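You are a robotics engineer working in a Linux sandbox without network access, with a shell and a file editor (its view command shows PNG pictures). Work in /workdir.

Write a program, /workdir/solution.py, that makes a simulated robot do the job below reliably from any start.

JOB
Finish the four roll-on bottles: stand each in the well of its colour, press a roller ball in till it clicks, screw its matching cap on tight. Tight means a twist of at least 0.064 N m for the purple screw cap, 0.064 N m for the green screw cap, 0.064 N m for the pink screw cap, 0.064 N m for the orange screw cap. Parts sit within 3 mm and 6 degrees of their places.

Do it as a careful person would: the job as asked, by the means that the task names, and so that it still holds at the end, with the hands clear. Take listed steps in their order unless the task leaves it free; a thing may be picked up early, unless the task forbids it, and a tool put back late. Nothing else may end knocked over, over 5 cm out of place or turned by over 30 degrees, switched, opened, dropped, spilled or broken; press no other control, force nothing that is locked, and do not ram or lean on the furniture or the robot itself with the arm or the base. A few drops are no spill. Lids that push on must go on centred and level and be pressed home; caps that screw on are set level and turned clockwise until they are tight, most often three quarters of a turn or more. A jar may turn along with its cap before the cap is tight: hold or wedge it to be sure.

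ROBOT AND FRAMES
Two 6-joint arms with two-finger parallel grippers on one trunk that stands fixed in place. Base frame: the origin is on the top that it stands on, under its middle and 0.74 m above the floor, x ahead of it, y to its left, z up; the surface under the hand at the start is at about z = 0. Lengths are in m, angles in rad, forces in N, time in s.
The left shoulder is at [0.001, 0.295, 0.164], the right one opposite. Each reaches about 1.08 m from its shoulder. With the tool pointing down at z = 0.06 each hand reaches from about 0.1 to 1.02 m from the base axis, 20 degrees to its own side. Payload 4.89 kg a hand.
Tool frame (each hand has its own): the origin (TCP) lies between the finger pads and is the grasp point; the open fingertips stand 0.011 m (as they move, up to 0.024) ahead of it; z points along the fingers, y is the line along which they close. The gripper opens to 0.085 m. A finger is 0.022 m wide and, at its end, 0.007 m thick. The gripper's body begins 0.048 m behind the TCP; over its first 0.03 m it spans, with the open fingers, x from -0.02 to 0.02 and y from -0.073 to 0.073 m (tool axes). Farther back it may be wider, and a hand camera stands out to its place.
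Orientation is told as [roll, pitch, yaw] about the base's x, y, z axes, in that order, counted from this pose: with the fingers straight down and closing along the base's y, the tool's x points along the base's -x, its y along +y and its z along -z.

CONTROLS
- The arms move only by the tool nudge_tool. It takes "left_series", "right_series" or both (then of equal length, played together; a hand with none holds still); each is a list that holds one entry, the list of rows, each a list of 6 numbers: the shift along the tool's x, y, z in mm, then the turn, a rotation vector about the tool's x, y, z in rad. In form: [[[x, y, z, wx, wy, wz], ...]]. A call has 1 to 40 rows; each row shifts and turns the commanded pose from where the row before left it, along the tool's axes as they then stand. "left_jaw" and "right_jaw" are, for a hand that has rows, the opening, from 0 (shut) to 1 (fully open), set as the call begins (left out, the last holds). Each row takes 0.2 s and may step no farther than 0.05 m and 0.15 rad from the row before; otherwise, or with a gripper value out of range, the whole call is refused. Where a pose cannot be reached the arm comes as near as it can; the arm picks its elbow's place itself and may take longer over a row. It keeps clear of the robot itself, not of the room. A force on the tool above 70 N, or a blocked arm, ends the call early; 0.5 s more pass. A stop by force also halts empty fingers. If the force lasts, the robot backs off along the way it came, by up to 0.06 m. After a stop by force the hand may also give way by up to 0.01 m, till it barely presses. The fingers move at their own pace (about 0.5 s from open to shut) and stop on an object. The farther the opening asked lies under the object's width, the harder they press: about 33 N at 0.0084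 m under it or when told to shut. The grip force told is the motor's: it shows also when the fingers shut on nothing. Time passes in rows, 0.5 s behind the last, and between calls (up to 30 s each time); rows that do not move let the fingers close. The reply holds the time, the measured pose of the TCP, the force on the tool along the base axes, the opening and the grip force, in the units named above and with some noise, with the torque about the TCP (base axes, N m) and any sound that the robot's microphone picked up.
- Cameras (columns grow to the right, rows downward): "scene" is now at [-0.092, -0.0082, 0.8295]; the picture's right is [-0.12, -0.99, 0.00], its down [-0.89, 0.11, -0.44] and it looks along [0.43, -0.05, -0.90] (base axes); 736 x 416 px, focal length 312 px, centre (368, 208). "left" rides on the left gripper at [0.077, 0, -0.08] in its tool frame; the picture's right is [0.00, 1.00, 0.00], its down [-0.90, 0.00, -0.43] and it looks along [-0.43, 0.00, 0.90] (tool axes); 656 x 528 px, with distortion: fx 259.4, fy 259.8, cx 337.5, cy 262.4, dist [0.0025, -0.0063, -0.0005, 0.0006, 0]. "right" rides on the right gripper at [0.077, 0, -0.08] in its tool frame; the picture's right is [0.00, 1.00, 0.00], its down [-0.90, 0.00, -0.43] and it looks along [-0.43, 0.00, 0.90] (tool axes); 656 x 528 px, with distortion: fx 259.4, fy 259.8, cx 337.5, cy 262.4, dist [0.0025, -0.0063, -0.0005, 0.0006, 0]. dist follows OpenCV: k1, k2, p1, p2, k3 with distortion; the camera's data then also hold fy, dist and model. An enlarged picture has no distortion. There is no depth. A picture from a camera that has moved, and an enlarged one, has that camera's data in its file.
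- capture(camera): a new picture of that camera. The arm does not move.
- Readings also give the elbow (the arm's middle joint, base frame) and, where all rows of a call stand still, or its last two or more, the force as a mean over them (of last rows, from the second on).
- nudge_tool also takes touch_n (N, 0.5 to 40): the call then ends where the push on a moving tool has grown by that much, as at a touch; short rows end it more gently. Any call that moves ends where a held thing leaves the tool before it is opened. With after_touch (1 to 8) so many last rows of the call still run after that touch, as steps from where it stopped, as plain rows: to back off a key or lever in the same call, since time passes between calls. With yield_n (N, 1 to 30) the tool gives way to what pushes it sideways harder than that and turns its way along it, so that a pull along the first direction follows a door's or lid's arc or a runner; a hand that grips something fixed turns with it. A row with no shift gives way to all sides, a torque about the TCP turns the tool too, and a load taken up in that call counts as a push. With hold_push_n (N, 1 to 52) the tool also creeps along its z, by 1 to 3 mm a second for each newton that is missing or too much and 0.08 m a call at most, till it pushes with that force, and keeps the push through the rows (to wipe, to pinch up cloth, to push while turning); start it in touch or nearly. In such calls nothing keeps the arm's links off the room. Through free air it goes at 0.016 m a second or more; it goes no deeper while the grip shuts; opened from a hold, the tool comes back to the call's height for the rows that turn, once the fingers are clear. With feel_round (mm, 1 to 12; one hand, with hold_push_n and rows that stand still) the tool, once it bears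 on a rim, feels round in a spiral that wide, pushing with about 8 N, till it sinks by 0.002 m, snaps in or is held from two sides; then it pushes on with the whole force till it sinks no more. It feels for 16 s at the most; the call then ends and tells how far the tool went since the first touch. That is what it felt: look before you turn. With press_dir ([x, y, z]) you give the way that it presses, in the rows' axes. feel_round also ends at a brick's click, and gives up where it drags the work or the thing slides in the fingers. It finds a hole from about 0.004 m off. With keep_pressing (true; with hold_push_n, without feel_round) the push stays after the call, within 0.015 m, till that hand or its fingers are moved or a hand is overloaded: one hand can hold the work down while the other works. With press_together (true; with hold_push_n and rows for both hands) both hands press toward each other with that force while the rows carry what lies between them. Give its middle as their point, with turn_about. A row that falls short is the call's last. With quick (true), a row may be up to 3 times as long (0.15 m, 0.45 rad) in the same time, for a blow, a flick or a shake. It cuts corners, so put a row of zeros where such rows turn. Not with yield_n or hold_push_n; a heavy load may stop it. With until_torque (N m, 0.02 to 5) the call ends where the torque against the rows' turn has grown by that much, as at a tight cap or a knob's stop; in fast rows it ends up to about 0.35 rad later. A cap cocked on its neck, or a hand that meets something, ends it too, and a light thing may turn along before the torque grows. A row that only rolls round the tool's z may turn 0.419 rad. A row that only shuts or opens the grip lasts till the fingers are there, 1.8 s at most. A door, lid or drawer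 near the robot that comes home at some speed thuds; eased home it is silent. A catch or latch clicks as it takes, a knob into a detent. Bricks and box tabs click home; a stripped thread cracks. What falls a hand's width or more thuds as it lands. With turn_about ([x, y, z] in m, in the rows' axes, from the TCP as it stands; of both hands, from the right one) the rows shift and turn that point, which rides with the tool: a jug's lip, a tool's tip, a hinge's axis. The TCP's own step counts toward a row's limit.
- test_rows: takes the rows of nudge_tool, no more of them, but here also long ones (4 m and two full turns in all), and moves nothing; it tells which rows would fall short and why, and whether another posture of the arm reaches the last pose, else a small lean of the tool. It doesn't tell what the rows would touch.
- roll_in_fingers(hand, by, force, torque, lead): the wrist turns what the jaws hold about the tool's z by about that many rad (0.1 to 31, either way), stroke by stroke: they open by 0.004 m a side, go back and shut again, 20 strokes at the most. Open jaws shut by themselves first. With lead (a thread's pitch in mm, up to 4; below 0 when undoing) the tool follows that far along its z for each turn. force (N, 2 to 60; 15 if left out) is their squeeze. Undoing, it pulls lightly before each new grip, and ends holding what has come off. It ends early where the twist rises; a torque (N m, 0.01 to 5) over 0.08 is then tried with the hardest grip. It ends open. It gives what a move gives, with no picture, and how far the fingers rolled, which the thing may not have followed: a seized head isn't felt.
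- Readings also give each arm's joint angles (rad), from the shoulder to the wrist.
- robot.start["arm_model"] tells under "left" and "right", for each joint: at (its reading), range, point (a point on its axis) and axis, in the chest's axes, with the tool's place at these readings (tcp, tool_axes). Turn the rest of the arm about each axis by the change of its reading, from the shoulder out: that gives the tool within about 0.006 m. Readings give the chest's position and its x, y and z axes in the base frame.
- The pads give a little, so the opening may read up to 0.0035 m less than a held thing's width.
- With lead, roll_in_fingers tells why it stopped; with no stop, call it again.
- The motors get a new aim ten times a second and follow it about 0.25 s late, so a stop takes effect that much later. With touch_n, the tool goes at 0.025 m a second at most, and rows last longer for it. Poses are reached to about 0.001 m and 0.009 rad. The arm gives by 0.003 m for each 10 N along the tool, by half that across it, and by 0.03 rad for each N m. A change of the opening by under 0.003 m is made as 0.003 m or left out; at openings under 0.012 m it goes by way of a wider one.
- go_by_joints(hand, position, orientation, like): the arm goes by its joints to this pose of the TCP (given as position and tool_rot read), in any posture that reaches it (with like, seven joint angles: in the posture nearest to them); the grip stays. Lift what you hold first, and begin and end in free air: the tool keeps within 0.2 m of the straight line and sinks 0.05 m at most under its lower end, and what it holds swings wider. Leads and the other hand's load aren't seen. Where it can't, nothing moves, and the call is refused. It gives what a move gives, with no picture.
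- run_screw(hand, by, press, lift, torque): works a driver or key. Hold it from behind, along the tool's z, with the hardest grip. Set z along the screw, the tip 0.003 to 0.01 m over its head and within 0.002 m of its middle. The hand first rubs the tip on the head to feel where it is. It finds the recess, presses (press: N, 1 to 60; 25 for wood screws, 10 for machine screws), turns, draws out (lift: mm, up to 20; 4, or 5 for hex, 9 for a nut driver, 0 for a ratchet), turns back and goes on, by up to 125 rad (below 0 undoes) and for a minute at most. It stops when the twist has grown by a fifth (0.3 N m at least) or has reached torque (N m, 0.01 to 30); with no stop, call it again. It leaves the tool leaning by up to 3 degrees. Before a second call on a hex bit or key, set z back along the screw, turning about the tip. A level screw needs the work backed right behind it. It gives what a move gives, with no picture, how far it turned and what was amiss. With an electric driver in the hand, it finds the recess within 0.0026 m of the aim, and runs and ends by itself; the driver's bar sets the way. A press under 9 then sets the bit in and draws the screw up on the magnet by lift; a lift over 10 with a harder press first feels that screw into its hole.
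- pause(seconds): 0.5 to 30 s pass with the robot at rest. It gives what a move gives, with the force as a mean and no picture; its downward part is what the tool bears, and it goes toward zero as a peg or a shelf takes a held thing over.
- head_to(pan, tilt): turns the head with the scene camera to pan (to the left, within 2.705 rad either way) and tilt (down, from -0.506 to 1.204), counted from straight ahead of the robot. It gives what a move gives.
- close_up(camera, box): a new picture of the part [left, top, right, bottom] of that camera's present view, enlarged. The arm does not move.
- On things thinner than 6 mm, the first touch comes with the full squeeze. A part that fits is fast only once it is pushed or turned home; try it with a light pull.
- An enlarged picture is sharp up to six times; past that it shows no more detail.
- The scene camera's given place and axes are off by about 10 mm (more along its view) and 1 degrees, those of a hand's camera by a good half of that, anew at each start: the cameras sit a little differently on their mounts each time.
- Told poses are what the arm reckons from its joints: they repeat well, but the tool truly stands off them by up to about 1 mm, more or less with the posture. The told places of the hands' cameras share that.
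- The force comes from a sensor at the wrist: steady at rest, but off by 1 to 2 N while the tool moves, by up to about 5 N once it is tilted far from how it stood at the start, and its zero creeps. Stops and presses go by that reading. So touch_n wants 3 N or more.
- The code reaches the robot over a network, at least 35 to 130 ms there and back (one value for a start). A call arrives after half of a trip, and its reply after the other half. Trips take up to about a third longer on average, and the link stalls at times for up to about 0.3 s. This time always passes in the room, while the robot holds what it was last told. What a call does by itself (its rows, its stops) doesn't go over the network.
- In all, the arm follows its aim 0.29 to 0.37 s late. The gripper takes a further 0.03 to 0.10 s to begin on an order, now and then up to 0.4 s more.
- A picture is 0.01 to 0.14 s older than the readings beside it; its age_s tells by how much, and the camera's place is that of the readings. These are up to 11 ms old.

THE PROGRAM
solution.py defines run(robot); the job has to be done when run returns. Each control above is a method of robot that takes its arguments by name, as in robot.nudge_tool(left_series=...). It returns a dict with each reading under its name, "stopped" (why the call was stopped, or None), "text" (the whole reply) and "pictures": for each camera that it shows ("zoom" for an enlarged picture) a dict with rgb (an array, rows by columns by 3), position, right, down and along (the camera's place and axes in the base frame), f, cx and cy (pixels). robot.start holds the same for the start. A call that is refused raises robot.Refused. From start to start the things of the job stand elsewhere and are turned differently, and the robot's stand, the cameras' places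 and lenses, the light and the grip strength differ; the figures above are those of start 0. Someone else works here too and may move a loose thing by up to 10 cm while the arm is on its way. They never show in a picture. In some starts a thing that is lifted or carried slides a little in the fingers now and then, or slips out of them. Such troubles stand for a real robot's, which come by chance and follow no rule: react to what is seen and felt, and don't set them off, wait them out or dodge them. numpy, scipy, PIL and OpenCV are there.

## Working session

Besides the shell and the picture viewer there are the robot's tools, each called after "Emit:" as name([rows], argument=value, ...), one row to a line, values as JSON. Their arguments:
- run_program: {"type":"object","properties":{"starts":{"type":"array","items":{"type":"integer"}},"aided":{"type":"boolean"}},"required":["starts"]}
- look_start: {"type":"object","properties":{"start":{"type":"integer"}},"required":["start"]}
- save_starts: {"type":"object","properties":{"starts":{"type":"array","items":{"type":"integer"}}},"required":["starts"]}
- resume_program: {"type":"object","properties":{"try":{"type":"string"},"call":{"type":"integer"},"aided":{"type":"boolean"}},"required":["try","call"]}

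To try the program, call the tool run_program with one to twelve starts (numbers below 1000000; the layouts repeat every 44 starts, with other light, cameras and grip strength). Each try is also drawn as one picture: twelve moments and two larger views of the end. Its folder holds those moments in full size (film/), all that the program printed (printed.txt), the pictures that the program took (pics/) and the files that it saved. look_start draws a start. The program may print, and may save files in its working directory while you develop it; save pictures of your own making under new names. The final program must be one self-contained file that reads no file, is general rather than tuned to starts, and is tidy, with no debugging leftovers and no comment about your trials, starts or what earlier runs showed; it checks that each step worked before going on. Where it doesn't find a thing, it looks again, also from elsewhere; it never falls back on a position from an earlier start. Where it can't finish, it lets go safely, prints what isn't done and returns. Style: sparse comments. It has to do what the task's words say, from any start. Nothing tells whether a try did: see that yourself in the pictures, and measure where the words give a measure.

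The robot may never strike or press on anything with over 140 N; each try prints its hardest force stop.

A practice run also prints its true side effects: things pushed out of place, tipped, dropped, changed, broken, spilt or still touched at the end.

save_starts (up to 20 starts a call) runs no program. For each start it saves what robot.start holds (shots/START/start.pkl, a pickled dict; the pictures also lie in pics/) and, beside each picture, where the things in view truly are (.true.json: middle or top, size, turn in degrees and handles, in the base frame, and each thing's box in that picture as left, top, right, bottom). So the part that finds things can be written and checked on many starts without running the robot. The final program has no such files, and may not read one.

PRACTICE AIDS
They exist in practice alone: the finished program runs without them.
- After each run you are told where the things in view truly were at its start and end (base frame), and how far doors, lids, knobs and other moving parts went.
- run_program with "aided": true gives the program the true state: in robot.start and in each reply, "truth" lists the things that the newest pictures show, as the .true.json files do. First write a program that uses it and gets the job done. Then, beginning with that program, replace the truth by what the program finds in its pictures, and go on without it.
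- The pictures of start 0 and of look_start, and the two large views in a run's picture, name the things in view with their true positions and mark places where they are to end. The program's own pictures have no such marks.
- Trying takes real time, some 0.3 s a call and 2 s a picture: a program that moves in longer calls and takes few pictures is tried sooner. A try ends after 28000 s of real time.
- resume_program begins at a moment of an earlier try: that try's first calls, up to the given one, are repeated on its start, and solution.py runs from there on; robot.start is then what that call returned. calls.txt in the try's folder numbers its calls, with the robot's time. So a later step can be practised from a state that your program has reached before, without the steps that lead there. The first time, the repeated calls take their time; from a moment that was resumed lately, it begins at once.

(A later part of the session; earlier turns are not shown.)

```bash
cd /workdir && cat src/a_head.py src/f_job.py
```

```text
"""Finish four roll-on bottles: stand each in its well, click a roller ball in, screw its cap on."""
from contextlib import contextmanager, suppress
from dataclasses import dataclass, replace
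from functools import cached_property
from itertools import product

import cv2
import numpy as np
from scipy.optimize import least_squares
from scipy.spatial.transform import Rotation

MM = 0.001
UP = np.array([0.0, 0.0, 1.0])
SIDE = {"left": 1, "right": -1}
OTHER = {"left": "right", "right": "left"}
COLOURS = ("purple", "green", "pink", "orange")

# The workplace in the block's frame: x along the wells, y toward the leaflet, z up from the table.
BOARD_TOP, RACK_TOP, BLOCK_TOP = 0.012, 0.028, 0.048
WELL_X = (np.arange(4) - 1.5) * 0.056
LABEL_Y = -0.028
LEAFLET_SLOPE = np.radians(63)
SOCKETS = np.array([[0.1675 + 0.045 * k, 0.09, 0.031] for k in range(4)])
HALF = {"bottle": np.array([12.5, 12.5, 35.5]) * MM, "cap": np.array([12, 12, 15.5]) * MM,
        "ball": np.array([8, 8, 12]) * MM}
GRIP_WIDTH = {"bottle": 0.025, "cap": 0.024, "ball": 0.014}


class Trouble(Exception):
    """A step did not work out; the caller may look again and retry."""


class NoWay(Trouble):
    """No clear path leads to a pose."""


class Misfit(Trouble):
    """A part did not go into its seat."""


class Missing(Trouble):
    """Trying again at once would not help."""


def unit(v):
    return v / np.linalg.norm(v, axis=-1, keepdims=True)


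def wrap(angle):
    return (angle + np.pi) % (2 * np.pi) - np.pi


def turn(axis, angle):
    return Rotation.from_rotvec(np.multiply.outer(angle, np.eye(3)["xyz".index(axis)])).as_matrix()


def tool_rotation(yaw, tilt=0.0):
    return turn("z", yaw) @ turn("y", tilt) @ np.diag([-1.0, 1.0, -1.0])


@dataclass
class Pose:
    p: np.ndarray
    R: np.ndarray

    def __matmul__(self, other):
        return Pose(self.p + self.R @ other.p, self.R @ other.R)

    def inverse(self):
        return Pose(-self.R.T @ self.p, self.R.T)

    def to_world(self, points):
        return np.asarray(points) @ self.R.T + self.p

    def to_local(self, points):
        return (np.asarray(points) - self.p) @ self.R

    def moved(self, shift):
        return Pose(self.p + shift, self.R)

    def backed(self, distance):
        return self.moved(-distance * self.R[:, 2])

    @property
    def yaw(self):
        return np.arctan2(self.R[1, 0], self.R[0, 0])


def flat_pose(x, y, z, yaw):
    return Pose(np.array([x, y, z], float), turn("z", yaw))


def apart(a, b):
    return np.linalg.norm(a.p - b.p), Rotation.from_matrix(a.R.T @ b.R).magnitude()


@dataclass
class Thing:
    """The pose is at its middle, with z toward the bottle's neck, the cap's top or the ball."""
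    kind: str
    index: int
    pose: Pose
    ends_known: bool = True
    askew: bool = False     # a ball that leans out of its socket, toward the pose's x

    @property
    def key(self):
        return self.kind, self.index

    @property
    def name(self):
        return "roller ball" if self.kind == "ball" else f"{COLOURS[self.index]} {self.kind}"

    @property
    def shade(self):
        return "white" if self.kind == "ball" else COLOURS[self.index]

    @property
    def tint(self):
        if self.kind == "ball" and not self.is_plumb:
            return "dull white"
        return self.name if self.kind == "cap" else self.shade

    @property
    def is_plumb(self):
        return abs(self.pose.R[2, 2]) > 0.95

    @property
    def attitude(self):
        up = self.pose.R[2, 2]
        return "upright" if up > 0.7 else "inverted" if up < -0.7 else "lying"

# ---------------------------------------------------------------- the job

SEATED = {"bottle": 0.0595, "ball": 0.098, "cap": 0.098}       # height of each part's middle once it is fitted
HOVER = {"bottle": 0.062, "ball": 0.05, "cap": 0.064}
REGRIP = {"bottle": 0.022, "ball": 0.0265, "cap": 0.023}       # the tool's height over that to take it in its seat
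TOUCH = {"bottle": 9, "ball": 6, "cap": 4}
RIM = {"bottle": 0.016, "ball": 0.008, "cap": 0.023}           # a part that bears this high has missed its seat
NUDGE = {"bottle": 0.0012, "ball": 0.0012, "cap": 0.003}
CAP_TRAVEL = 0.006
THREAD_LEAD = 0.00045                                          # m per rad
TIGHT_TWIST = 0.13                                             # well over the 0.064 N m that is asked


def clockwise(start, tool):
    return (start.yaw - tool.yaw + 0.1) % (2 * np.pi) - 0.1


@dataclass
class Plan:
    grasp: Grasp
    purpose: str
    cost: float


class Job(Eyes):
    def __init__(self, robot):
        super().__init__(robot)
        self.grip_width = 0.0
        self.failed_grasps = []
        self.set_down = []

    def run(self):
        self.find_block()
        for hand in SIDE:
            self.measure_block(hand)
        self.measure_leaflet()
        for index, socket in enumerate(SOCKETS):
            self.things["ball", index] = Thing("ball", index, self.site @ flat_pose(*socket, 0))
        for leniency in (0.0, 0.05, 0.12):
            self.leniency = leniency
            self.survey()
            for index in range(4):
                self.work_on(("cap", index), self.is_at_brink)
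            for kind in SEATED:
                for key in sorted(product([kind], range(4)), key=self.urgency):
                    self.work_on(key, self.is_due)

    def survey(self):
        """Looks afresh for the bottles and caps that are still loose."""
        loose = [key for key in product(("bottle", "cap"), range(4)) if key not in self.fitted]
        self.things = {key: thing for key, thing in self.things.items() if key not in loose}
        self.failed_grasps = []
        if loose:
            self.search(loose)

    def is_due(self, key):
        before = list(SEATED)[:list(SEATED).index(key[0])]
        return key not in self.fitted and all((kind, key[1]) in self.fitted for kind in before)

    def is_at_brink(self, key):
        """What lies on the very edge of the board may roll off at the first jolt."""
        if key not in self.things or self.things[key].attitude != "lying":
            return False
        (x, y, _), (mx, my, dx, dy) = self.site.to_local(self.things[key].pose.p), SURFACES[BOARD_TOP]
        return abs(min(dx - abs(x - mx), dy - abs(y - my))) < 0.007

    def urgency(self, key):
        """Standing things go first: they are the likeliest to be in the way."""
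        return key not in self.things or self.things[key].attitude != "upright", key

    def work_on(self, key, as_long_as):
        setbacks = 0
        for _ in range(14):
            if not as_long_as(key):
                return
            try:
                self.advance(self.locate(key))
            except Trouble as trouble:
                print(f"{Thing(*key, None).name}: {trouble}")
                carriers = [hand for hand in SIDE if self.load[hand]]
                self.empty_hands()
                setbacks += 1
                if isinstance(trouble, Misfit) and setbacks % 2 == 0:
                    with suppress(Trouble):
                        self.measure_block(carriers[0])
                        if key[0] != "bottle":
                            self.confirm_bottle(carriers[0], key[1])
                if isinstance(trouble, Missing) or setbacks > 6:
                    return

    def advance(self, thing):
        """Fits a standing thing, or else stands it up or moves it to a better place."""
        plan, thing = self.reach_for(thing)
        hand = plan.grasp.hand
        with self.trying(plan.grasp):
            self.pick(plan.grasp, thing)
            if plan.purpose == "seat":
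                {"bottle": self.stand_bottle, "ball": self.press_ball, "cap": self.screw_cap}[thing.kind](hand)
            else:
                self.put_down(hand, plan.purpose)

    def withdraw(self):
        self.empty_hands()
        for hand in SIDE if self.site else ():
            rise = 0.25 - self.commanded[hand].p[2]
            with suppress(Trouble):
                route = rise > 0 and self.route(hand, self.commanded[hand].moved(rise * UP))
                if route:
                    self.travel(hand, route)

    # ------------------------------------------------------------ choosing a grasp

    def seat_pose(self, hand, kind, index):
        if kind == "bottle":
            return self.block[hand] @ flat_pose(WELL_X[index], 0, SEATED[kind], 0)
        bottle = self.things["bottle", index].pose
        return flat_pose(*bottle.p[:2], SEATED[kind], bottle.yaw)

    def obstacles_at_seat(self, hand, thing):
        below = [(kind, thing.index) for kind in SEATED if (kind, thing.index) in self.fitted]
        return self.obstacles(hand, below + [thing.key])

    def seat_tools(self, hand, load, start):
        """Tool poses that hold the load in its seat, with their costs, the best first."""
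        count = 4 if load.kind == "bottle" else 12
        seat = self.seat_pose(hand, load.kind, load.index)
        tools = [seat @ Pose(np.zeros(3), R) @ load.pose.inverse() for R in turn("z", np.arange(count) * 2 * np.pi / count)]
        gaps, q = stroke_clearance(hand, tools, GRIP_WIDTH[load.kind] + 0.012, self.obstacles_at_seat(hand, load))
        costs = awkwardness(hand, q) + 0.3 * np.abs(q - joints_at(hand, [start])).max(-1) + 250 * np.maximum(0.008 - gaps, 0)
        return sorted([(cost, tool) for cost, tool, gap in zip(costs, tools, gaps) if gap > 0.0015], key=lambda pair: pair[0])

    @contextmanager
    def trying(self, grasp):
        try:
            yield
        except Trouble:
            self.failed_grasps.append(grasp)
            raise

    def failures(self, grasp):
        gaps = [apart(grasp.tool, other.tool) for other in self.failed_grasps if other.hand == grasp.hand]
        return sum(distance < 0.012 and angle < 0.1 for distance, angle in gaps)

    def choose(self, thing):
        """The best way to take a thing, whichever hand it needs."""
        best = ["tip"] if thing.attitude != "upright" else ["seat"] if self.is_due(thing.key) else []
        for purpose in (best if thing.ends_known else []) + ["shift"]:
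            plans = []
            for hand in SIDE:
                obstacles = self.obstacles(hand, [thing.key])
                grasps = [grasp for grasp in find_grasps(hand, thing, purpose, obstacles) if self.failures(grasp) < 2]
                for grasp in grasps:
                    distance, angle = apart(self.commanded[hand], grasp.tool.backed(APPROACH))
                    is_here = distance < 0.012 and angle < 0.2
                    grasp.cost += 1.5 * distance + 0.15 * angle - 1.5 * is_here + 3 * self.failures(grasp)
                for grasp in sorted(grasps, key=lambda grasp: grasp.cost)[:6]:
                    if purpose == "seat":
                        ends = self.seat_tools(hand, replace(thing, pose=grasp.tool.inverse() @ thing.pose), grasp.tool)
                    else:
                        ends = find_rests(grasp, thing, purpose, self.site, obstacles, 0.0015)
                    if ends:
                        plans.append(Plan(grasp, purpose, grasp.cost + 0.3 * ends[0][0]))
                        break
            if plans:
                return min(plans, key=lambda plan: plan.cost)
        raise Missing("neither hand can get at it")

    def reach_for(self, thing):
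        """Brings a hand in front of the thing, and goes by what it sees from there."""
        looked_from = None
        for count in range(14):
            plan = self.choose(thing)
            hand, hover = plan.grasp.hand, plan.grasp.tool.backed(APPROACH)
            distance, angle = apart(self.commanded[hand], hover)
            if looked_from == hand and distance < 0.012 and angle < 0.2:
                if self.is_in_reach(hand, [hover, plan.grasp.tool, plan.grasp.tool.moved(LIFT * UP)]):
                    self.glide(hand, hover, plan.grasp.opening)
                    return plan, thing
                self.failed_grasps += [plan.grasp] * 2
                continue
            try:
                self.go(hand, hover, plan.grasp.opening, then=[plan.grasp.tool])
            except NoWay:
                self.failed_grasps += [plan.grasp] * 2
                continue
            with self.trying(plan.grasp):
                self.scan(hand, thing.pose.p, 0.13)
                seen, looked_from = self.check(hand, self.things.get(thing.key, thing)), hand
            if count < 3 or seen.attitude != thing.attitude or apart(seen.pose, thing.pose)[0] > 0.004:
                thing = seen
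            if not thing.ends_known and plan.purpose != "shift":
                thing, looked_from = self.locate(thing.key), None
        raise Trouble("no way to it was found")

    # ------------------------------------------------------------ taking and leaving

    def feel(self, hand, poses, force):
        """Follows the poses slowly; True if the hand met something first."""
        stopped = self.follow(hand, poses, touch_n=force)
        self.check_grip(hand)
        return bool(stopped)

    def descend(self, hand, goal, force):
        near = goal.moved(0.022 * UP)
        return self.feel(hand, straight(self.commanded[hand], near, 0.005) + straight(near, goal, 0.002), force)

    def back_away(self, hand, opening):
        self.set_jaws(hand, opening)
        self.glide(hand, self.commanded[hand].backed(APPROACH), step=0.015)

    def check_grip(self, hand):
        if self.load[hand] and not self.is_holding(hand):
            raise Trouble("it slipped in the fingers")

    def is_holding(self, hand, excess=0.0028):
        return -0.0038 < self.width(hand) - self.grip_width < excess

    def close_on(self, hand, tool, opening, excess=0.0028):
        """Moves in to the tool pose and grips, or else backs away."""
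        touched = self.feel(hand, straight(self.commanded[hand], tool, 0.005), 7)
        arrived = apart(self.measured(hand), tool)[0] < 0.004
        if arrived:
            if touched:
                self.follow(hand, [self.commanded[hand].moved(MM * UP)])
            self.set_jaws(hand, 0.0)
        if not arrived or not self.is_holding(hand, excess):
            self.set_jaws(hand, opening)
            self.glide(hand, tool.backed(APPROACH), step=0.015)
            raise Trouble("the fingers did not close round it")
        self.opening[hand] = self.width(hand)

    def pick(self, grasp, thing):
        hand, self.grip_width = grasp.hand, GRIP_WIDTH[thing.kind]
        excess = grasp.width - self.grip_width + 0.0028
        self.close_on(hand, grasp.tool, grasp.opening, excess)
        if thing.askew:                             # the squeeze has righted it; let go, it drops into its socket
            self.set_jaws(hand, self.grip_width + 0.005, rows=4)
            self.close_on(hand, grasp.tool, grasp.opening, excess)
        self.grip_width = self.width(hand)
        held = Pose(self.measured(hand).to_local(thing.pose.p) * [1, 0, 1], self.commanded[hand].R.T @ thing.pose.R)
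        self.load[hand] = replace(self.things.pop(thing.key), pose=held)
        self.lift(hand)

    def lift(self, hand):
        """Raises the load, though not into the arm's own shoulder."""
        rising = straight(self.commanded[hand], self.commanded[hand].moved(LIFT * UP), 0.015)
        gaps = clearance(hand, joints_at(hand, rising), self.spheres(hand), [column(OTHER[hand])])
        self.travel(hand, rising[:max(2, np.cumprod(gaps > 0).sum())])
        self.check_grip(hand)

    def unload(self, hand):
        """Notes the load as a thing that rests where it is now."""
        load, self.load[hand] = self.load[hand], None
        thing = self.things[load.key] = replace(load, pose=self.measured(hand) @ load.pose)
        self.last_place[load.key] = thing.pose.p
        return thing

    def let_go(self, hand):
        if self.unload(hand).attitude == "lying":
            self.set_jaws(hand, self.grip_width + 0.003, rows=8)       # the fingers keep it from rolling off
        self.back_away(hand, self.grip_width + 0.013)

    def put_down(self, hand, purpose):
        load, tool = self.load[hand], self.commanded[hand]
        grasp = Grasp(hand, tool, self.grip_width, self.grip_width, 0)
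        rests = find_rests(grasp, replace(load, pose=tool @ load.pose), purpose, self.site, self.obstacles(hand), 0.0)

        def repeats(thing):
            return sum(earlier.key == thing.key and apart(earlier.pose, thing.pose)[0] < 0.07 for earlier in self.set_down)

        def next_cost(thing):
            following = "seat" if thing.attitude == "upright" else "tip"
            return min([grasp.cost + 3 * self.failures(grasp) for other in SIDE
                        for grasp in find_grasps(other, thing, following, self.obstacles(other))[:3]], default=20)

        rests = sorted([(cost + 2 * repeats(thing), rest, thing) for cost, rest, thing in rests], key=lambda rest: rest[0])
        for _, rest, thing in sorted(rests[:48:3], key=lambda rest: rest[0] + next_cost(rest[2])):
            try:
                self.go(hand, rest.moved(0.05 * UP), then=[rest])
            except NoWay:
                continue
            self.set_down.append(thing)
            self.descend(hand, rest.moved(-0.008 * UP), 4)
            return self.let_go(hand)
        raise Trouble("there is no room to set it down")

    def empty_hands(self):
        """Sets down what a hand still holds, or notes where it was lost."""
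        for hand in SIDE:
            for attempt in range(3):
                if self.load[hand] and self.width(hand) > 0.004:
                    self.grip_width = self.width(hand)
                    with suppress(Trouble):
                        if attempt < 2:
                            self.put_down(hand, "shift")
                        else:
                            self.feel(hand, straight(self.commanded[hand], self.commanded[hand].moved(-0.3 * UP), 0.004), 4)
                            self.let_go(hand)
            if self.load[hand]:
                del self.things[self.unload(hand).key]
                self.set_jaws(hand, 0.05)

    # ------------------------------------------------------------ fitting

    def see_bottle(self, hand, index):
        """Measures a bottle in its well, where it has about a millimetre of play; False if it is not seen there."""
        well = self.seat_pose(hand, "bottle", index)
        bottle, share = refine(self.look(hand, around(well.p + 0.01 * UP, 0.025)), Thing("bottle", index, well),
                               BLOCK_TOP - SEATED["bottle"] + 0.004)
        distance, angle = apart(bottle.pose, well)
        if share < 0.55 or distance > 0.003 or angle > 0.12:
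            return False
        self.things[bottle.key] = replace(bottle, pose=well.moved((bottle.pose.p - well.p) * MM / max(distance, MM)))
        return True

    def confirm_bottle(self, hand, index):
        facing = self.site.yaw + np.pi / 2
        for yaw in (facing, facing + 0.6 * SIDE[hand], facing - 0.6 * SIDE[hand]):
            if self.see_bottle(hand, index):
                return
            self.take_view(hand, self.seat_pose(hand, "bottle", index).p, [yaw], (0.2, 0.25), (0.55,))
        if not self.see_bottle(hand, index):
            self.fitted.discard(("bottle", index))
            del self.things["bottle", index]
            raise Trouble("the bottle does not stand in its well")

    def line_up(self, hand, suits):
        load = self.load[hand]
        for tool in [tool for _, tool in self.seat_tools(hand, load, self.commanded[hand]) if suits(tool)][:4]:
            with suppress(NoWay):
                self.go(hand, tool.moved(HOVER[load.kind] * UP), then=[tool])
                self.check_grip(hand)
                return
        raise Trouble("there is no way to its well")

    def seated_tool(self, hand, load):
        """Where the tool, turned as it is, holds the load in its seat."""
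        R = self.commanded[hand].R
        return Pose(self.seat_pose(hand, load.kind, load.index).p - R @ load.pose.p, R)

    def set_in(self, hand, suits=lambda tool: True):
        """Carries the load to its seat and lowers it till it bears."""
        load = self.load[hand]
        try:
            self.line_up(hand, suits)
            if load.kind != "bottle":
                self.see_bottle(hand, load.index)
            is_in = self.probe(hand, self.seated_tool(hand, load), load.kind)
        except Trouble:
            if self.is_holding(hand) or np.linalg.norm((self.measured(hand).p - self.seated_tool(hand, load).p)[:2]) > 0.008:
                raise
            return self.retake(hand)
        if not is_in:
            self.glide(hand, self.seated_tool(hand, load).moved(HOVER[load.kind] * UP), step=0.015)
            raise Misfit("it did not go into its seat")

    def probe(self, hand, tool, kind):
        """Lowers the load, and tries a little aside wherever it meets a rim; True once it bears in its seat."""
        for nudge in sorted(product((0, 1, -1), (0, 1, -1), [0]), key=np.linalg.norm):
            aim = tool.moved(self.site.R @ nudge * NUDGE[kind])
            if any(nudge):
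                self.glide(hand, aim.moved((self.measured(hand).p[2] - aim.p[2] + 0.007) * UP), step=0.004)
            if not self.descend(hand, aim.moved(-0.007 * UP), TOUCH[kind]):
                return False
            if self.measured(hand).p[2] - aim.p[2] < RIM[kind]:
                return True
        return False

    def retake(self, hand):
        """A load that slipped out right above its seat may well have landed in it."""
        lost = self.things.pop(self.unload(hand).key)
        seat = self.seat_pose(hand, lost.kind, lost.index)
        tool = Pose(seat.p + REGRIP[lost.kind] * UP, self.commanded[hand].R)
        self.set_jaws(hand, self.grip_width + 0.017)
        self.close_on(hand, tool, self.grip_width + 0.017, excess=0.012)
        self.load[hand] = replace(lost, pose=tool.inverse() @ seat)
        self.check_grip(hand)

    def stand_bottle(self, hand):
        index = self.load[hand].index
        self.set_in(hand)
        self.fitted.add(("bottle", index))
        self.let_go(hand)
        self.confirm_bottle(hand, index)

    def press_ball(self, hand):
        self.heard = ""
        self.set_in(hand)
        resting = self.commanded[hand]
        for depth in np.arange(9, 28, 3.5) * MM:            # the arm gives way, so depth turns into force
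            if "snap" in self.heard or self.reading[hand + "_force"][2] > 47:
                break
            pressed = resting.moved(-depth * UP)
            self.follow(hand, straight(self.commanded[hand], pressed, 0.002) + [pressed] * 2)
        self.glide(hand, resting, step=0.004)
        if "snap" not in self.heard:
            self.glide(hand, resting.moved(HOVER["ball"] * UP), step=0.015)
            raise Misfit("it did not click")
        self.fitted.add(self.load[hand].key)
        self.let_go(hand)

    def longest_stroke(self, hand, cap, centre):
        """The pose at which the hand's longest free clockwise turn about the cap begins, and its length."""
        poses = [Pose(centre, tool_rotation(-k * np.pi / 32)) for k in range(128)]
        runs = [0]
        for gap in clearance(hand, joints_at(hand, poses), hand_spheres(0.036), self.obstacles_at_seat(hand, cap))[::-1]:
            runs.append(runs[-1] + 1 if gap > 0.004 else 0)
        return poses[np.argmax(runs[:0:-1])], (max(runs) - 1) * np.pi / 32

    def roll(self, hand, angle, step, lead=0.0, rest=0, **options):
        count = max(1, int(np.ceil(abs(angle) / step)))
        poses = [self.commanded[hand] @ Pose(lead * share * UP, turn("z", share))
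                 for share in np.arange(1, count + 1) / count * angle]
        return self.follow(hand, poses + poses[-1:] * rest, **options)

    def regrip(self, hand, start, angle):
        """Takes the cap anew, with the wrist that many rad clockwise from the pose start."""
        self.set_jaws(hand, 0.036)
        now = clockwise(start, self.commanded[hand])
        self.glide(hand, start @ flat_pose(0, 0, 0, now))
        self.roll(hand, angle - now, 0.4)
        self.set_jaws(hand, 0.0)
        if not self.is_holding(hand):
            self.back_away(hand, 0.036)
            raise Trouble("it is not on the bottle's neck")

    def twist(self, hand):
        return self.reading[hand + "_ft_torque"][2]

    def nip_up(self, hand, zero):
        for _ in range(9):
            self.roll(hand, 0.06, 0.1, rest=3)
            self.commanded[hand] = self.measured(hand)      # at the stop by torque the wrist was still moving
            if self.twist(hand) - zero > TIGHT_TWIST:
                return True
        return False

    def run_down(self, hand, start, length):
        """Turns the cap stroke by stroke; True if it has gone down its thread and is tight."""
        sunk = 0.0
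        for _ in range(int(np.ceil(24 / length))):
            self.regrip(hand, start.moved(-min(sunk, 0.003) * UP), 0.0)
            height, zero = self.measured(hand).p[2], self.twist(hand)
            is_tight = self.roll(hand, length, 0.25, THREAD_LEAD, until_torque=0.12) and self.nip_up(hand, zero)
            sunk += height - self.measured(hand).p[2]
            if is_tight:
                return sunk > CAP_TRAVEL / 2
        return False

    def screw_cap(self, hand):
        index = self.load[hand].index
        start, length = self.longest_stroke(hand, self.load[hand], self.seat_pose(hand, "cap", index).p + REGRIP["cap"] * UP)
        length -= 0.5
        self.park(OTHER[hand], [start @ flat_pose(0, 0, 0, angle) for angle in np.linspace(0, length, 6)])
        self.set_in(hand, lambda tool: 0 < clockwise(start, tool) < length)
        seat = self.seat_pose(hand, "cap", index)
        self.unload(hand).pose = seat
        start = Pose(seat.p + REGRIP["cap"] * UP, start.R)
        for attempt in range(3):
            for _ in range(int(np.ceil(15 / length)) if attempt else 0):
                self.regrip(hand, start, length)
                self.roll(hand, -length, 0.25, THREAD_LEAD / 2)
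            if self.run_down(hand, start, length):
                self.fitted.add(("cap", index))
                return self.back_away(hand, 0.036)
        self.back_away(hand, 0.036)
        raise Missing("it does not run down its thread")


def run(robot):
    job = Job(robot)
    try:
        job.run()
    except Trouble as trouble:
        print(trouble)
    job.withdraw()
    steps = {"bottle": "stand in its well", "ball": "have its roller ball clicked in", "cap": "have its cap on tight"}
    for index, kind in product(range(4), steps):
        if (kind, index) not in job.fitted:
            print(f"Not done: the {COLOURS[index]} bottle does not {steps[kind]}.")
```

Emit:
run_program(starts=[136,137,138,139,140,141,142,143,144,145,146,147])

```text
start 136: the program ran to its end; ended at 730 s after 474 calls; force stops 0; side effects: none; picture: runs/042_start136/film.png
truly, at the start (base frame, m): lavender oil bottle middle [0.377, 0.094, 0.048], turned -35.0 degrees; mint oil bottle middle [0.172, 0.21, 0.048], turned -1.0 degrees; rose oil bottle middle [0.377, 0.146, 0.048], turned -142.0 degrees; orange oil bottle middle [0.428, 0.241, 0.048], turned -52.0 degrees; roller ball middle [0.328, -0.149, 0.031], turned -97.0 degrees; purple screw cap middle [0.143, -0.222, 0.024], turned -106.0 degrees; roller ball middle [0.323, -0.193, 0.031], turned -97.0 degrees; green screw cap middle [0.168, 0.13, 0.024], turned 40.0 degrees; roller ball middle [0.317, -0.238, 0.031], turned -97.0 degrees; pink screw cap middle [0.278, -0.23, 0.024], turned 76.0 degrees; roller ball middle [0.312, -0.283, 0.031], turned -97.0 degrees; roll-on bottle leaflet middle [0.55, -0.027, 0.133], turned -95.0 degrees; capping block middle [0.259, 0.029, 0.03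], turned -97.0 degrees; grey work board middle [0.279, 0.026, 0.014], turned -97.0 degrees
truly, at the end (base frame, m): lavender oil bottle middle [0.27, 0.112, 0.06], turned -10.0 degrees; mint oil bottle middle [0.263, 0.056, 0.06], turned -10.0 degrees; rose oil bottle middle [0.256, 0.001, 0.06], turned 170.0 degrees; orange oil bottle middle [0.249, -0.055, 0.06], turned -100.0 degrees; roller ball middle [0.27, 0.112, 0.098], turned -47.0 degrees; purple screw cap middle [0.27, 0.112, 0.098], turned 96.0 degrees; roller ball middle [0.263, 0.056, 0.098], turned -47.0 degrees; green screw cap middle [0.263, 0.056, 0.098], turned 101.0 degrees; roller ball middle [0.256, 0.001, 0.098], turned -77.0 degrees; pink screw cap middle [0.256, 0.001, 0.098], turned 13.0 degrees; roller ball middle [0.249, -0.055, 0.098], turned -77.0 degrees; orange screw cap middle [0.249, -0.055, 0.098], turned 122.0 degrees; capping block middle [0.26, 0.029, 0.03], turned -97.0 degrees; grey work board middle [0.279, 0.026, 0.014], turned -97.0 degrees; roll-on bottle leaflet middle [0.55, -0.027, 0.133], turned -95.0 degrees
orange cap: the fingers did not close round it
orange cap: the right upper arm leant on something, up to 6 N

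start 137: the program ran to its end; ended at 686 s after 429 calls; force stops 0; side effects: none; picture: runs/042_start137/film.png
truly, at the start (base frame, m): lavender oil bottle middle [0.256, 0.243, 0.048], turned 76.0 degrees; mint oil bottle middle [0.151, 0.311, 0.048], turned 163.0 degrees; rose oil bottle middle [0.331, 0.009, 0.048], turned -76.0 degrees; orange oil bottle middle [0.381, -0.021, 0.048], turned -72.0 degrees; roller ball middle [0.378, -0.17, 0.031], turned -79.0 degrees; purple screw cap middle [0.17, -0.085, 0.024], turned -163.0 degrees; roller ball middle [0.386, -0.214, 0.031], turned -79.0 degrees; green screw cap middle [0.309, -0.363, 0.024], turned 45.0 degrees; roller ball middle [0.395, -0.259, 0.031], turned -79.0 degrees; pink screw cap middle [0.115, 0.026, 0.012], turned -149.0 degrees; roller ball middle [0.403, -0.303, 0.031], turned -79.0 degrees; orange screw cap middle [0.183, -0.201, 0.024], turned -73.0 degrees; roll-on bottle leaflet middle [0.531, 0.067, 0.133], turned -78.0 degrees
truly, at the end (base frame, m): lavender oil bottle middle [0.242, 0.06, 0.06], turned 8.0 degrees; mint oil bottle middle [0.253, 0.005, 0.06], turned 98.0 degrees; rose oil bottle middle [0.263, -0.05, 0.06], turned -82.0 degrees; orange oil bottle middle [0.274, -0.105, 0.06], turned -82.0 degrees; roller ball middle [0.242, 0.06, 0.098], turned -72.0 degrees; purple screw cap middle [0.242, 0.06, 0.098], turned -72.0 degrees; roller ball middle [0.253, 0.005, 0.098], turned -73.0 degrees; green screw cap middle [0.253, 0.005, 0.098], turned -77.0 degrees; pink screw cap middle [0.263, -0.05, 0.098], turned -107.0 degrees; roller ball middle [0.274, -0.105, 0.098], turned -71.0 degrees; orange screw cap middle [0.274, -0.105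, 0.098], turned 39.0 degrees; capping block middle [0.258, -0.022, 0.03], turned -79.0 degrees; grey work board middle [0.278, -0.019, 0.014], turned -79.0 degrees; roll-on bottle leaflet middle [0.531, 0.067, 0.133], turned -78.0 degrees

start 138: the program ran to its end; ended at 676 s after 461 calls; force stops 0; side effects: none; picture: runs/042_start138/film.png
truly, at the start (base frame, m): lavender oil bottle middle [0.175, -0.069, 0.048], turned -1.0 degrees; mint oil bottle middle [0.341, 0.132, 0.048], turned -165.0 degrees; rose oil bottle middle [0.362, 0.206, 0.048], turned 26.0 degrees; orange oil bottle middle [0.418, 0.343, 0.013], turned 80.0 degrees; roller ball middle [0.354, -0.23, 0.031], turned -99.0 degrees; purple screw cap middle [0.218, -0.239, 0.024], turned 130.0 degrees; roller ball middle [0.347, -0.275, 0.031], turned -99.0 degrees; green screw cap middle [0.421, 0.071, 0.024], turned -55.0 degrees; roller ball middle [0.341, -0.319, 0.031], turned -99.0 degrees; pink screw cap middle [0.211, 0.018, 0.024], turned -112.0 degrees; roller ball middle [0.334, -0.364, 0.031], turned -99.0 degrees; orange screw cap middle [0.423, -0.373, 0.016], turned 12.0 degrees; roll-on bottle leaflet middle [0.599, 0.004, 0.133], turned -97.0 degrees; capping block middle [0.29, -0.051, 0.03], turned -99.0 degrees; grey work board middle [0.31, -0.054, 0.014], turned -99.0 degrees
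truly, at the end (base frame, m): lavender oil bottle middle [0.303, 0.032, 0.06], turned -11.0 degrees; mint oil bottle middle [0.294, -0.023, 0.06], turned 169.0 degrees; rose oil bottle middle [0.286, -0.079, 0.06], turned -11.0 degrees; orange oil bottle middle [0.278, -0.134, 0.06], turned -11.0 degrees; roller ball middle [0.303, 0.032, 0.098], turned -50.0 degrees; purple screw cap middle [0.303, 0.032, 0.098], turned -68.0 degrees; green screw cap middle [0.294, -0.023, 0.098], turned -107.0 degrees; pink screw cap middle [0.286, -0.079, 0.098], turned 149.0 degrees; roller ball middle [0.278, -0.134, 0.098], turned -50.0 degrees; orange screw cap middle [0.278, -0.134, 0.098], turned 78.0 degrees; capping block middle [0.29, -0.051, 0.03], turned -99.0 degrees; grey work board middle [0.31, -0.054, 0.014], turned -99.0 degrees; roll-on bottle leaflet middle [0.599, 0.004, 0.133], turned -97.0 degrees

start 139: the program ran to its end; ended at 666 s after 436 calls; force stops 0; side effects: none; picture: runs/042_start139/film.png
truly, at the start (base frame, m): lavender oil bottle middle [0.237, 0.338, 0.048], turned 90.0 degrees; mint oil bottle middle [0.214, 0.199, 0.048], turned 61.0 degrees; rose oil bottle middle [0.421, 0.332, 0.048], turned 79.0 degrees; orange oil bottle middle [0.456, 0.114, 0.048], turned -114.0 degrees; roller ball middle [0.417, -0.169, 0.031], turned -89.0 degrees; purple screw cap middle [0.452, -0.109, 0.024], turned 153.0 degrees; roller ball middle [0.418, -0.214, 0.031], turned -89.0 degrees; green screw cap middle [0.344, -0.342, 0.024], turned -2.0 degrees; roller ball middle [0.419, -0.259, 0.031], turned -89.0 degrees; pink screw cap middle [0.247, 0.079, 0.024], turned 136.0 degrees; roller ball middle [0.419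, -0.304, 0.031], turned -89.0 degrees; orange screw cap middle [0.468, -0.169, 0.024], turned -148.0 degrees; roll-on bottle leaflet middle [0.596, 0.038, 0.133], turned -89.0 degrees; capping block middle [0.324, -0.003, 0.03], turned -89.0 degrees; grey work board middle [0.344, -0.002, 0.014], turned -89.0 degrees
truly, at the end (base frame, m): lavender oil bottle middle [0.323, 0.081, 0.06], turned 88.0 degrees; mint oil bottle middle [0.324, 0.025, 0.06], turned -2.0 degrees; rose oil bottle middle [0.325, -0.031, 0.06], turned -2.0 degrees; orange oil bottle middle [0.326, -0.087, 0.06], turned 178.0 degrees; purple screw cap middle [0.323, 0.081, 0.098], turned 8.0 degrees; green screw cap middle [0.324, 0.025, 0.098], turned 67.0 degrees; pink screw cap middle [0.325, -0.031, 0.098], turned -178.0 degrees; roller ball middle [0.326, -0.087, 0.098], turned -61.0 degrees; orange screw cap middle [0.326, -0.087, 0.098], turned 127.0 degrees; capping block middle [0.324, -0.003, 0.03], turned -89.0 degrees; grey work board middle [0.344, -0.003, 0.014], turned -89.0 degrees; roll-on bottle leaflet middle [0.596, 0.038, 0.133], turned -89.0 degrees

start 140: the program ran to its end; ended at 600 s after 408 calls; force stops 0; side effects: none; picture: runs/042_start140/film.png
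truly, at the start (base frame, m): lavender oil bottle middle [0.274, 0.125, 0.048], turned -113.0 degrees; mint oil bottle middle [0.314, 0.196, 0.048], turned -150.0 degrees; rose oil bottle middle [0.266, 0.213, 0.048], turned 89.0 degrees; orange oil bottle middle [0.131, 0.007, 0.048], turned -178.0 degrees; roller ball middle [0.349, -0.154, 0.031], turned -76.0 degrees; purple screw cap middle [0.053, -0.078, 0.012], turned 50.0 degrees; roller ball middle [0.361, -0.198, 0.031], turned -76.0 degrees; green screw cap middle [0.439, -0.252, 0.024], turned 94.0 degrees; pink screw cap middle [0.144, -0.113, 0.024], turned 98.0 degrees; roller ball middle [0.383, -0.285, 0.031], turned -76.0 degrees; orange screw cap middle [0.286, 0.022, 0.024], turned -78.0 degrees; roll-on bottle leaflet middle [0.52, -0.022, 0.133], turned -77.0 degrees; capping block middle [0.221, -0.014, 0.03], turned -76.0 degrees; grey work board middle [0.24, -0.009, 0.014], turned -76.0 degrees
truly, at the end (base frame, m): lavender oil bottle middle [0.2, 0.067, 0.06], turned -168.0 degrees; mint oil bottle middle [0.214, 0.013, 0.06], turned -168.0 degrees; rose oil bottle middle [0.228, -0.042, 0.06], turned 102.0 degrees; orange oil bottle middle [0.242, -0.096, 0.06], turned -168.0 degrees; roller ball middle [0.2, 0.067, 0.098], turned -64.0 degrees; purple screw cap middle [0.2, 0.067, 0.098], turned -83.0 degrees; roller ball middle [0.214, 0.013, 0.098], turned -64.0 degrees; green screw cap middle [0.214, 0.013, 0.098], turned -3.0 degrees; pink screw cap middle [0.228, -0.042, 0.098], turned 28.0 degrees; roller ball middle [0.242, -0.096, 0.098], turned -65.0 degrees; orange screw cap middle [0.242, -0.096, 0.098], turned 71.0 degrees; capping block middle [0.221, -0.014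, 0.03], turned -76.0 degrees; grey work board middle [0.24, -0.009, 0.014], turned -76.0 degrees; roll-on bottle leaflet middle [0.52, -0.022, 0.133], turned -77.0 degrees

start 141: the program ran to its end; ended at 603 s after 407 calls; force stops 0; side effects: none; picture: runs/042_start141/film.png
truly, at the start (base frame, m): lavender oil bottle middle [0.421, 0.15, 0.048], turned 27.0 degrees; mint oil bottle middle [0.44, 0.014, 0.048], turned 49.0 degrees; rose oil bottle middle [0.46, 0.326, 0.048], turned -75.0 degrees; orange oil bottle middle [0.472, 0.23, 0.048], turned 31.0 degrees; roller ball middle [0.414, -0.154, 0.031], turned -94.0 degrees; purple screw cap middle [0.423, -0.117, 0.024], turned 172.0 degrees; roller ball middle [0.41, -0.199, 0.031], turned -94.0 degrees; green screw cap middle [0.469, -0.392, 0.012], turned 111.0 degrees; roller ball middle [0.407, -0.244, 0.031], turned -94.0 degrees; pink screw cap middle [0.235, -0.083, 0.024], turned 123.0 degrees; roller ball middle [0.403, -0.289, 0.031], turned -94.0 degrees; orange screw cap middle [0.227, -0.319, 0.024], turned -56.0 degrees; roll-on bottle leaflet middle [0.624, 0.091, 0.133], turned -98.0 degrees; capping block middle [0.337, 0.02, 0.03], turned -94.0 degrees; grey work board middle [0.357, 0.018, 0.014], turned -94.0 degrees
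truly, at the end (base frame, m): lavender oil bottle middle [0.343, 0.103, 0.06], turned -7.0 degrees; mint oil bottle middle [0.339, 0.048, 0.06], turned -7.0 degrees; rose oil bottle middle [0.335, -0.008, 0.06], turned -97.0 degrees; orange oil bottle middle [0.33, -0.064, 0.06], turned -7.0 degrees; purple screw cap middle [0.343, 0.103, 0.098], turned -179.0 degrees; green screw cap middle [0.339, 0.048, 0.098], turned -143.0 degrees; roller ball middle [0.335, -0.008, 0.098], turned -42.0 degrees; pink screw cap middle [0.335, -0.008, 0.098], turned -21.0 degrees; orange screw cap middle [0.33, -0.064, 0.098], turned -63.0 degrees; capping block middle [0.337, 0.02, 0.03], turned -94.0 degrees; grey work board middle [0.357, 0.018, 0.014], turned -94.0 degrees; roll-on bottle leaflet middle [0.624, 0.091, 0.133], turned -98.0 degrees

start 142: the program ran to its end; ended at 632 s after 405 calls; force stops 0; side effects: none; picture: runs/042_start142/film.png
truly, at the start (base frame, m): lavender oil bottle middle [0.392, -0.177, 0.048], turned 146.0 degrees; mint oil bottle middle [0.257, 0.081, 0.048], turned -72.0 degrees; rose oil bottle middle [0.395, 0.203, 0.048], turned 90.0 degrees; orange oil bottle middle [0.286, 0.268, 0.048], turned 140.0 degrees; roller ball middle [0.41, -0.217, 0.031], turned -80.0 degrees; purple screw cap middle [0.193, -0.132, 0.024], turned -60.0 degrees; roller ball middle [0.418, -0.261, 0.031], turned -80.0 degrees; green screw cap middle [0.247, -0.34, 0.024], turned 15.0 degrees; roller ball middle [0.425, -0.306, 0.031], turned -80.0 degrees; pink screw cap middle [0.438, -0.096, 0.024], turned 49.0 degrees; roller ball middle [0.433, -0.35, 0.031], turned -80.0 degrees; orange screw cap middle [0.482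, -0.284, 0.024], turned 178.0 degrees; roll-on bottle leaflet middle [0.559, 0.037, 0.133], turned -80.0 degrees; capping block middle [0.293, -0.067, 0.03], turned -80.0 degrees; grey work board middle [0.313, -0.064, 0.014], turned -80.0 degrees
truly, at the end (base frame, m): lavender oil bottle middle [0.279, 0.016, 0.06], turned -173.0 degrees; mint oil bottle middle [0.289, -0.039, 0.06], turned -83.0 degrees; rose oil bottle middle [0.298, -0.095, 0.06], turned 97.0 degrees; orange oil bottle middle [0.307, -0.15, 0.06], turned 97.0 degrees; roller ball middle [0.279, 0.016, 0.098], turned -73.0 degrees; purple screw cap middle [0.279, 0.016, 0.098], turned -91.0 degrees; roller ball middle [0.289, -0.039, 0.098], turned -73.0 degrees; green screw cap middle [0.289, -0.039, 0.098], turned -104.0 degrees; roller ball middle [0.298, -0.095, 0.098], turned -73.0 degrees; pink screw cap middle [0.298, -0.095, 0.098], turned -31.0 degrees; roller ball middle [0.307, -0.15, 0.098], turned -74.0 degrees; orange screw cap middle [0.307, -0.15, 0.098], turned -132.0 degrees; capping block middle [0.293, -0.067, 0.03], turned -80.0 degrees; grey work board middle [0.313, -0.064, 0.014], turned -80.0 degrees; roll-on bottle leaflet middle [0.559, 0.037, 0.133], turned -80.0 degrees

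start 143: the program ran to its end; ended at 717 s after 475 calls; force stops 0; side effects: none; picture: runs/042_start143/film.png
truly, at the start (base frame, m): lavender oil bottle middle [0.251, 0.375, 0.048], turned -57.0 degrees; mint oil bottle middle [0.422, 0.31, 0.048], turned 68.0 degrees; rose oil bottle middle [0.209, 0.105, 0.048], turned -51.0 degrees; orange oil bottle middle [0.332, 0.271, 0.048], turned -120.0 degrees; roller ball middle [0.383, -0.105, 0.031], turned -94.0 degrees; purple screw cap middle [0.177, -0.304, 0.012], turned -100.0 degrees; roller ball middle [0.38, -0.15, 0.031], turned -94.0 degrees; green screw cap middle [0.273, -0.264, 0.024], turned 75.0 degrees; roller ball middle [0.376, -0.195, 0.031], turned -94.0 degrees; pink screw cap middle [0.323, -0.162, 0.024], turned 91.0 degrees; roller ball middle [0.373, -0.24, 0.031], turned -94.0 degrees; orange screw cap middle [0.386, 0.016, 0.024], turned 9.0 degrees; roll-on bottle leaflet middle [0.601, 0.072, 0.133], turned -96.0 degrees; grey work board middle [0.326, 0.067, 0.014], turned -94.0 degrees; capping block middle [0.306, 0.068, 0.03], turned -94.0 degrees
truly, at the end (base frame, m): lavender oil bottle middle [0.312, 0.152, 0.06], turned -97.0 degrees; mint oil bottle middle [0.308, 0.096, 0.06], turned -7.0 degrees; rose oil bottle middle [0.304, 0.041, 0.06], turned -7.0 degrees; orange oil bottle middle [0.3, -0.015, 0.06], turned 173.0 degrees; purple screw cap middle [0.312, 0.152, 0.098], turned -103.0 degrees; green screw cap middle [0.308, 0.096, 0.098], turned 91.0 degrees; pink screw cap middle [0.304, 0.041, 0.098], turned -24.0 degrees; roller ball middle [0.3, -0.015, 0.098], turned -72.0 degrees; orange screw cap middle [0.3, -0.015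, 0.098], turned 41.0 degrees; capping block middle [0.306, 0.068, 0.03], turned -94.0 degrees; grey work board middle [0.326, 0.067, 0.014], turned -94.0 degrees; roll-on bottle leaflet middle [0.601, 0.072, 0.133], turned -96.0 degrees
purple bottle: it is no longer where it was
purple cap: stopped in row 11 (right hand): the held thing left the tool; the commanded pose is now the measured one

start 144: the program ran to its end; ended at 691 s after 460 calls; force stops 0; side effects: none; picture: runs/042_start144/film.png
truly, at the start (base frame, m): lavender oil bottle middle [0.384, -0.067, 0.048], turned -80.0 degrees; mint oil bottle middle [0.327, 0.322, 0.048], turned 54.0 degrees; rose oil bottle middle [0.242, 0.257, 0.048], turned 11.0 degrees; orange oil bottle middle [0.125, 0.276, 0.013], turned -125.0 degrees; roller ball middle [0.316, -0.154, 0.031], turned -100.0 degrees; purple screw cap middle [0.141, -0.131, 0.024], turned 156.0 degrees; roller ball middle [0.308, -0.198, 0.031], turned -100.0 degrees; green screw cap middle [0.382, -0.013, 0.024], turned -138.0 degrees; pink screw cap middle [0.113, 0.123, 0.012], turned -150.0 degrees; orange screw cap middle [0.199, -0.306, 0.024], turned 146.0 degrees; roll-on bottle leaflet middle [0.539, -0.056, 0.133], turned -97.0 degrees; grey work board middle [0.276, 0.024, 0.014], turned -100.0 degrees; capping block middle [0.256, 0.027, 0.03], turned -100.0 degrees
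truly, at the end (base frame, m): lavender oil bottle middle [0.271, 0.11, 0.06], turned -12.0 degrees; mint oil bottle middle [0.261, 0.054, 0.06], turned 77.0 degrees; rose oil bottle middle [0.251, -0.001, 0.06], turned -13.0 degrees; orange oil bottle middle [0.242, -0.056, 0.06], turned -103.0 degrees; purple screw cap middle [0.271, 0.11, 0.098], turned 129.0 degrees; green screw cap middle [0.261, 0.054, 0.098], turned -95.0 degrees; pink screw cap middle [0.251, -0.001, 0.098], turned 158.0 degrees; roller ball middle [0.242, -0.056, 0.098], turned -52.0 degrees; orange screw cap middle [0.242, -0.056, 0.098], turned 129.0 degrees; capping block middle [0.256, 0.027, 0.03], turned -100.0 degrees; grey work board middle [0.276, 0.023, 0.014], turned -100.0 degrees; roll-on bottle leaflet middle [0.539, -0.056, 0.133], turned -97.0 degrees

start 145: the simulator could not run this start; take another

start 146: the program ran to its end; ended at 606 s after 398 calls; force stops 0; side effects: none; picture: runs/042_start146/film.png
truly, at the start (base frame, m): lavender oil bottle middle [0.37, 0.33, 0.048], turned -59.0 degrees; mint oil bottle middle [0.149, -0.015, 0.048], turned 6.0 degrees; rose oil bottle middle [0.41, 0.089, 0.048], turned -9.0 degrees; orange oil bottle middle [0.396, -0.104, 0.048], turned 32.0 degrees; roller ball middle [0.344, -0.182, 0.031], turned -92.0 degrees; purple screw cap middle [0.197, -0.248, 0.024], turned 114.0 degrees; roller ball middle [0.343, -0.227, 0.031], turned -92.0 degrees; green screw cap middle [0.163, -0.148, 0.024], turned 63.0 degrees; roller ball middle [0.341, -0.272, 0.031], turned -92.0 degrees; roller ball middle [0.339, -0.317, 0.031], turned -92.0 degrees; orange screw cap middle [0.39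, -0.054, 0.024], turned 69.0 degrees; roll-on bottle leaflet middle [0.552, 0.05, 0.133], turned -94.0 degrees; capping block middle [0.26, -0.011, 0.03], turned -92.0 degrees; grey work board middle [0.28, -0.012, 0.014], turned -92.0 degrees
truly, at the end (base frame, m): lavender oil bottle middle [0.263, 0.072, 0.06], turned -95.0 degrees; mint oil bottle middle [0.261, 0.016, 0.06], turned -5.0 degrees; rose oil bottle middle [0.259, -0.04, 0.06], turned -5.0 degrees; orange oil bottle middle [0.257, -0.096, 0.06], turned -5.0 degrees; roller ball middle [0.263, 0.072, 0.098], turned -37.0 degrees; purple screw cap middle [0.263, 0.072, 0.098], turned 33.0 degrees; roller ball middle [0.261, 0.016, 0.098], turned -67.0 degrees; green screw cap middle [0.261, 0.016, 0.098], turned 64.0 degrees; roller ball middle [0.259, -0.04, 0.098], turned -67.0 degrees; pink screw cap middle [0.259, -0.04, 0.098], turned -91.0 degrees; roller ball middle [0.257, -0.096, 0.098], turned -67.0 degrees; orange screw cap middle [0.257, -0.096, 0.098], turned 89.0 degrees; capping block middle [0.26, -0.012, 0.03], turned -92.0 degrees; grey work board middle [0.28, -0.012, 0.014], turned -92.0 degrees; roll-on bottle leaflet middle [0.552, 0.05, 0.133], turned -94.0 degrees

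start 147: the program ran to its end; ended at 750 s after 517 calls; force stops 0; side effects: none; picture: runs/042_start147/film.png
truly, at the start (base frame, m): lavender oil bottle middle [0.101, 0.095, 0.013], turned 113.0 degrees; mint oil bottle middle [0.433, 0.081, 0.048], turned 74.0 degrees; rose oil bottle middle [0.357, 0.213, 0.048], turned -163.0 degrees; orange oil bottle middle [0.213, 0.212, 0.048], turned 92.0 degrees; roller ball middle [0.431, -0.151, 0.031], turned -77.0 degrees; purple screw cap middle [0.403, -0.055, 0.024], turned -148.0 degrees; roller ball middle [0.44, -0.195, 0.031], turned -77.0 degrees; green screw cap middle [0.163, -0.378, 0.012], turned -152.0 degrees; roller ball middle [0.45, -0.239, 0.031], turned -77.0 degrees; pink screw cap middle [0.488, -0.126, 0.024], turned 102.0 degrees; roller ball middle [0.46, -0.283, 0.031], turned -77.0 degrees; orange screw cap middle [0.567, -0.162, 0.012], turned 90.0 degrees; roll-on bottle leaflet middle [0.57, 0.089, 0.133], turned -78.0 degrees; capping block middle [0.306, -0.007, 0.03], turned -77.0 degrees; grey work board middle [0.326, -0.003, 0.014], turned -77.0 degrees
truly, at the end (base frame, m): lavender oil bottle middle [0.288, 0.075, 0.06], turned -80.0 degrees; mint oil bottle middle [0.301, 0.021, 0.06], turned 10.0 degrees; rose oil bottle middle [0.313, -0.034, 0.06], turned -170.0 degrees; orange oil bottle middle [0.325, -0.089, 0.06], turned 100.0 degrees; roller ball middle [0.288, 0.075, 0.098], turned -45.0 degrees; purple screw cap middle [0.288, 0.075, 0.098], turned 124.0 degrees; roller ball middle [0.301, 0.021, 0.098], turned -71.0 degrees; green screw cap middle [0.301, 0.021, 0.098], turned 121.0 degrees; roller ball middle [0.313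, -0.034, 0.098], turned -68.0 degrees; pink screw cap middle [0.313, -0.034, 0.098], turned 162.0 degrees; roller ball middle [0.325, -0.089, 0.098], turned -68.0 degrees; orange screw cap middle [0.325, -0.089, 0.098], turned 71.0 degrees; capping block middle [0.307, -0.007, 0.03], turned -77.0 degrees; grey work board middle [0.326, -0.003, 0.014], turned -77.0 degrees; roll-on bottle leaflet middle [0.57, 0.089, 0.133], turned -78.0 degrees
roller ball: stopped in row 4 (left hand): the held thing left the tool; the commanded pose is now the measured one
```

```bash
cd /workdir && ls runs/042_start136 runs/042_start136/film && cat runs/042_start136/printed.txt && grep -n -i "leant\|stopp" runs/042_start136/calls.txt | cut -c1-300 | head -40
```

```text
runs/042_start136:
calls.txt
film
film.png
pics
printed.txt
solution.py

runs/042_start136/film:
00_0s.png
01_33s.png
02_56s.png
03_95s.png
04_126s.png
05_181s.png
06_225s.png
07_318s.png
08_394s.png
09_541s.png
10_634s.png
11_730s.png
orange cap: the fingers did not close round it
orange cap: the right upper arm leant on something, up to 6 N
```

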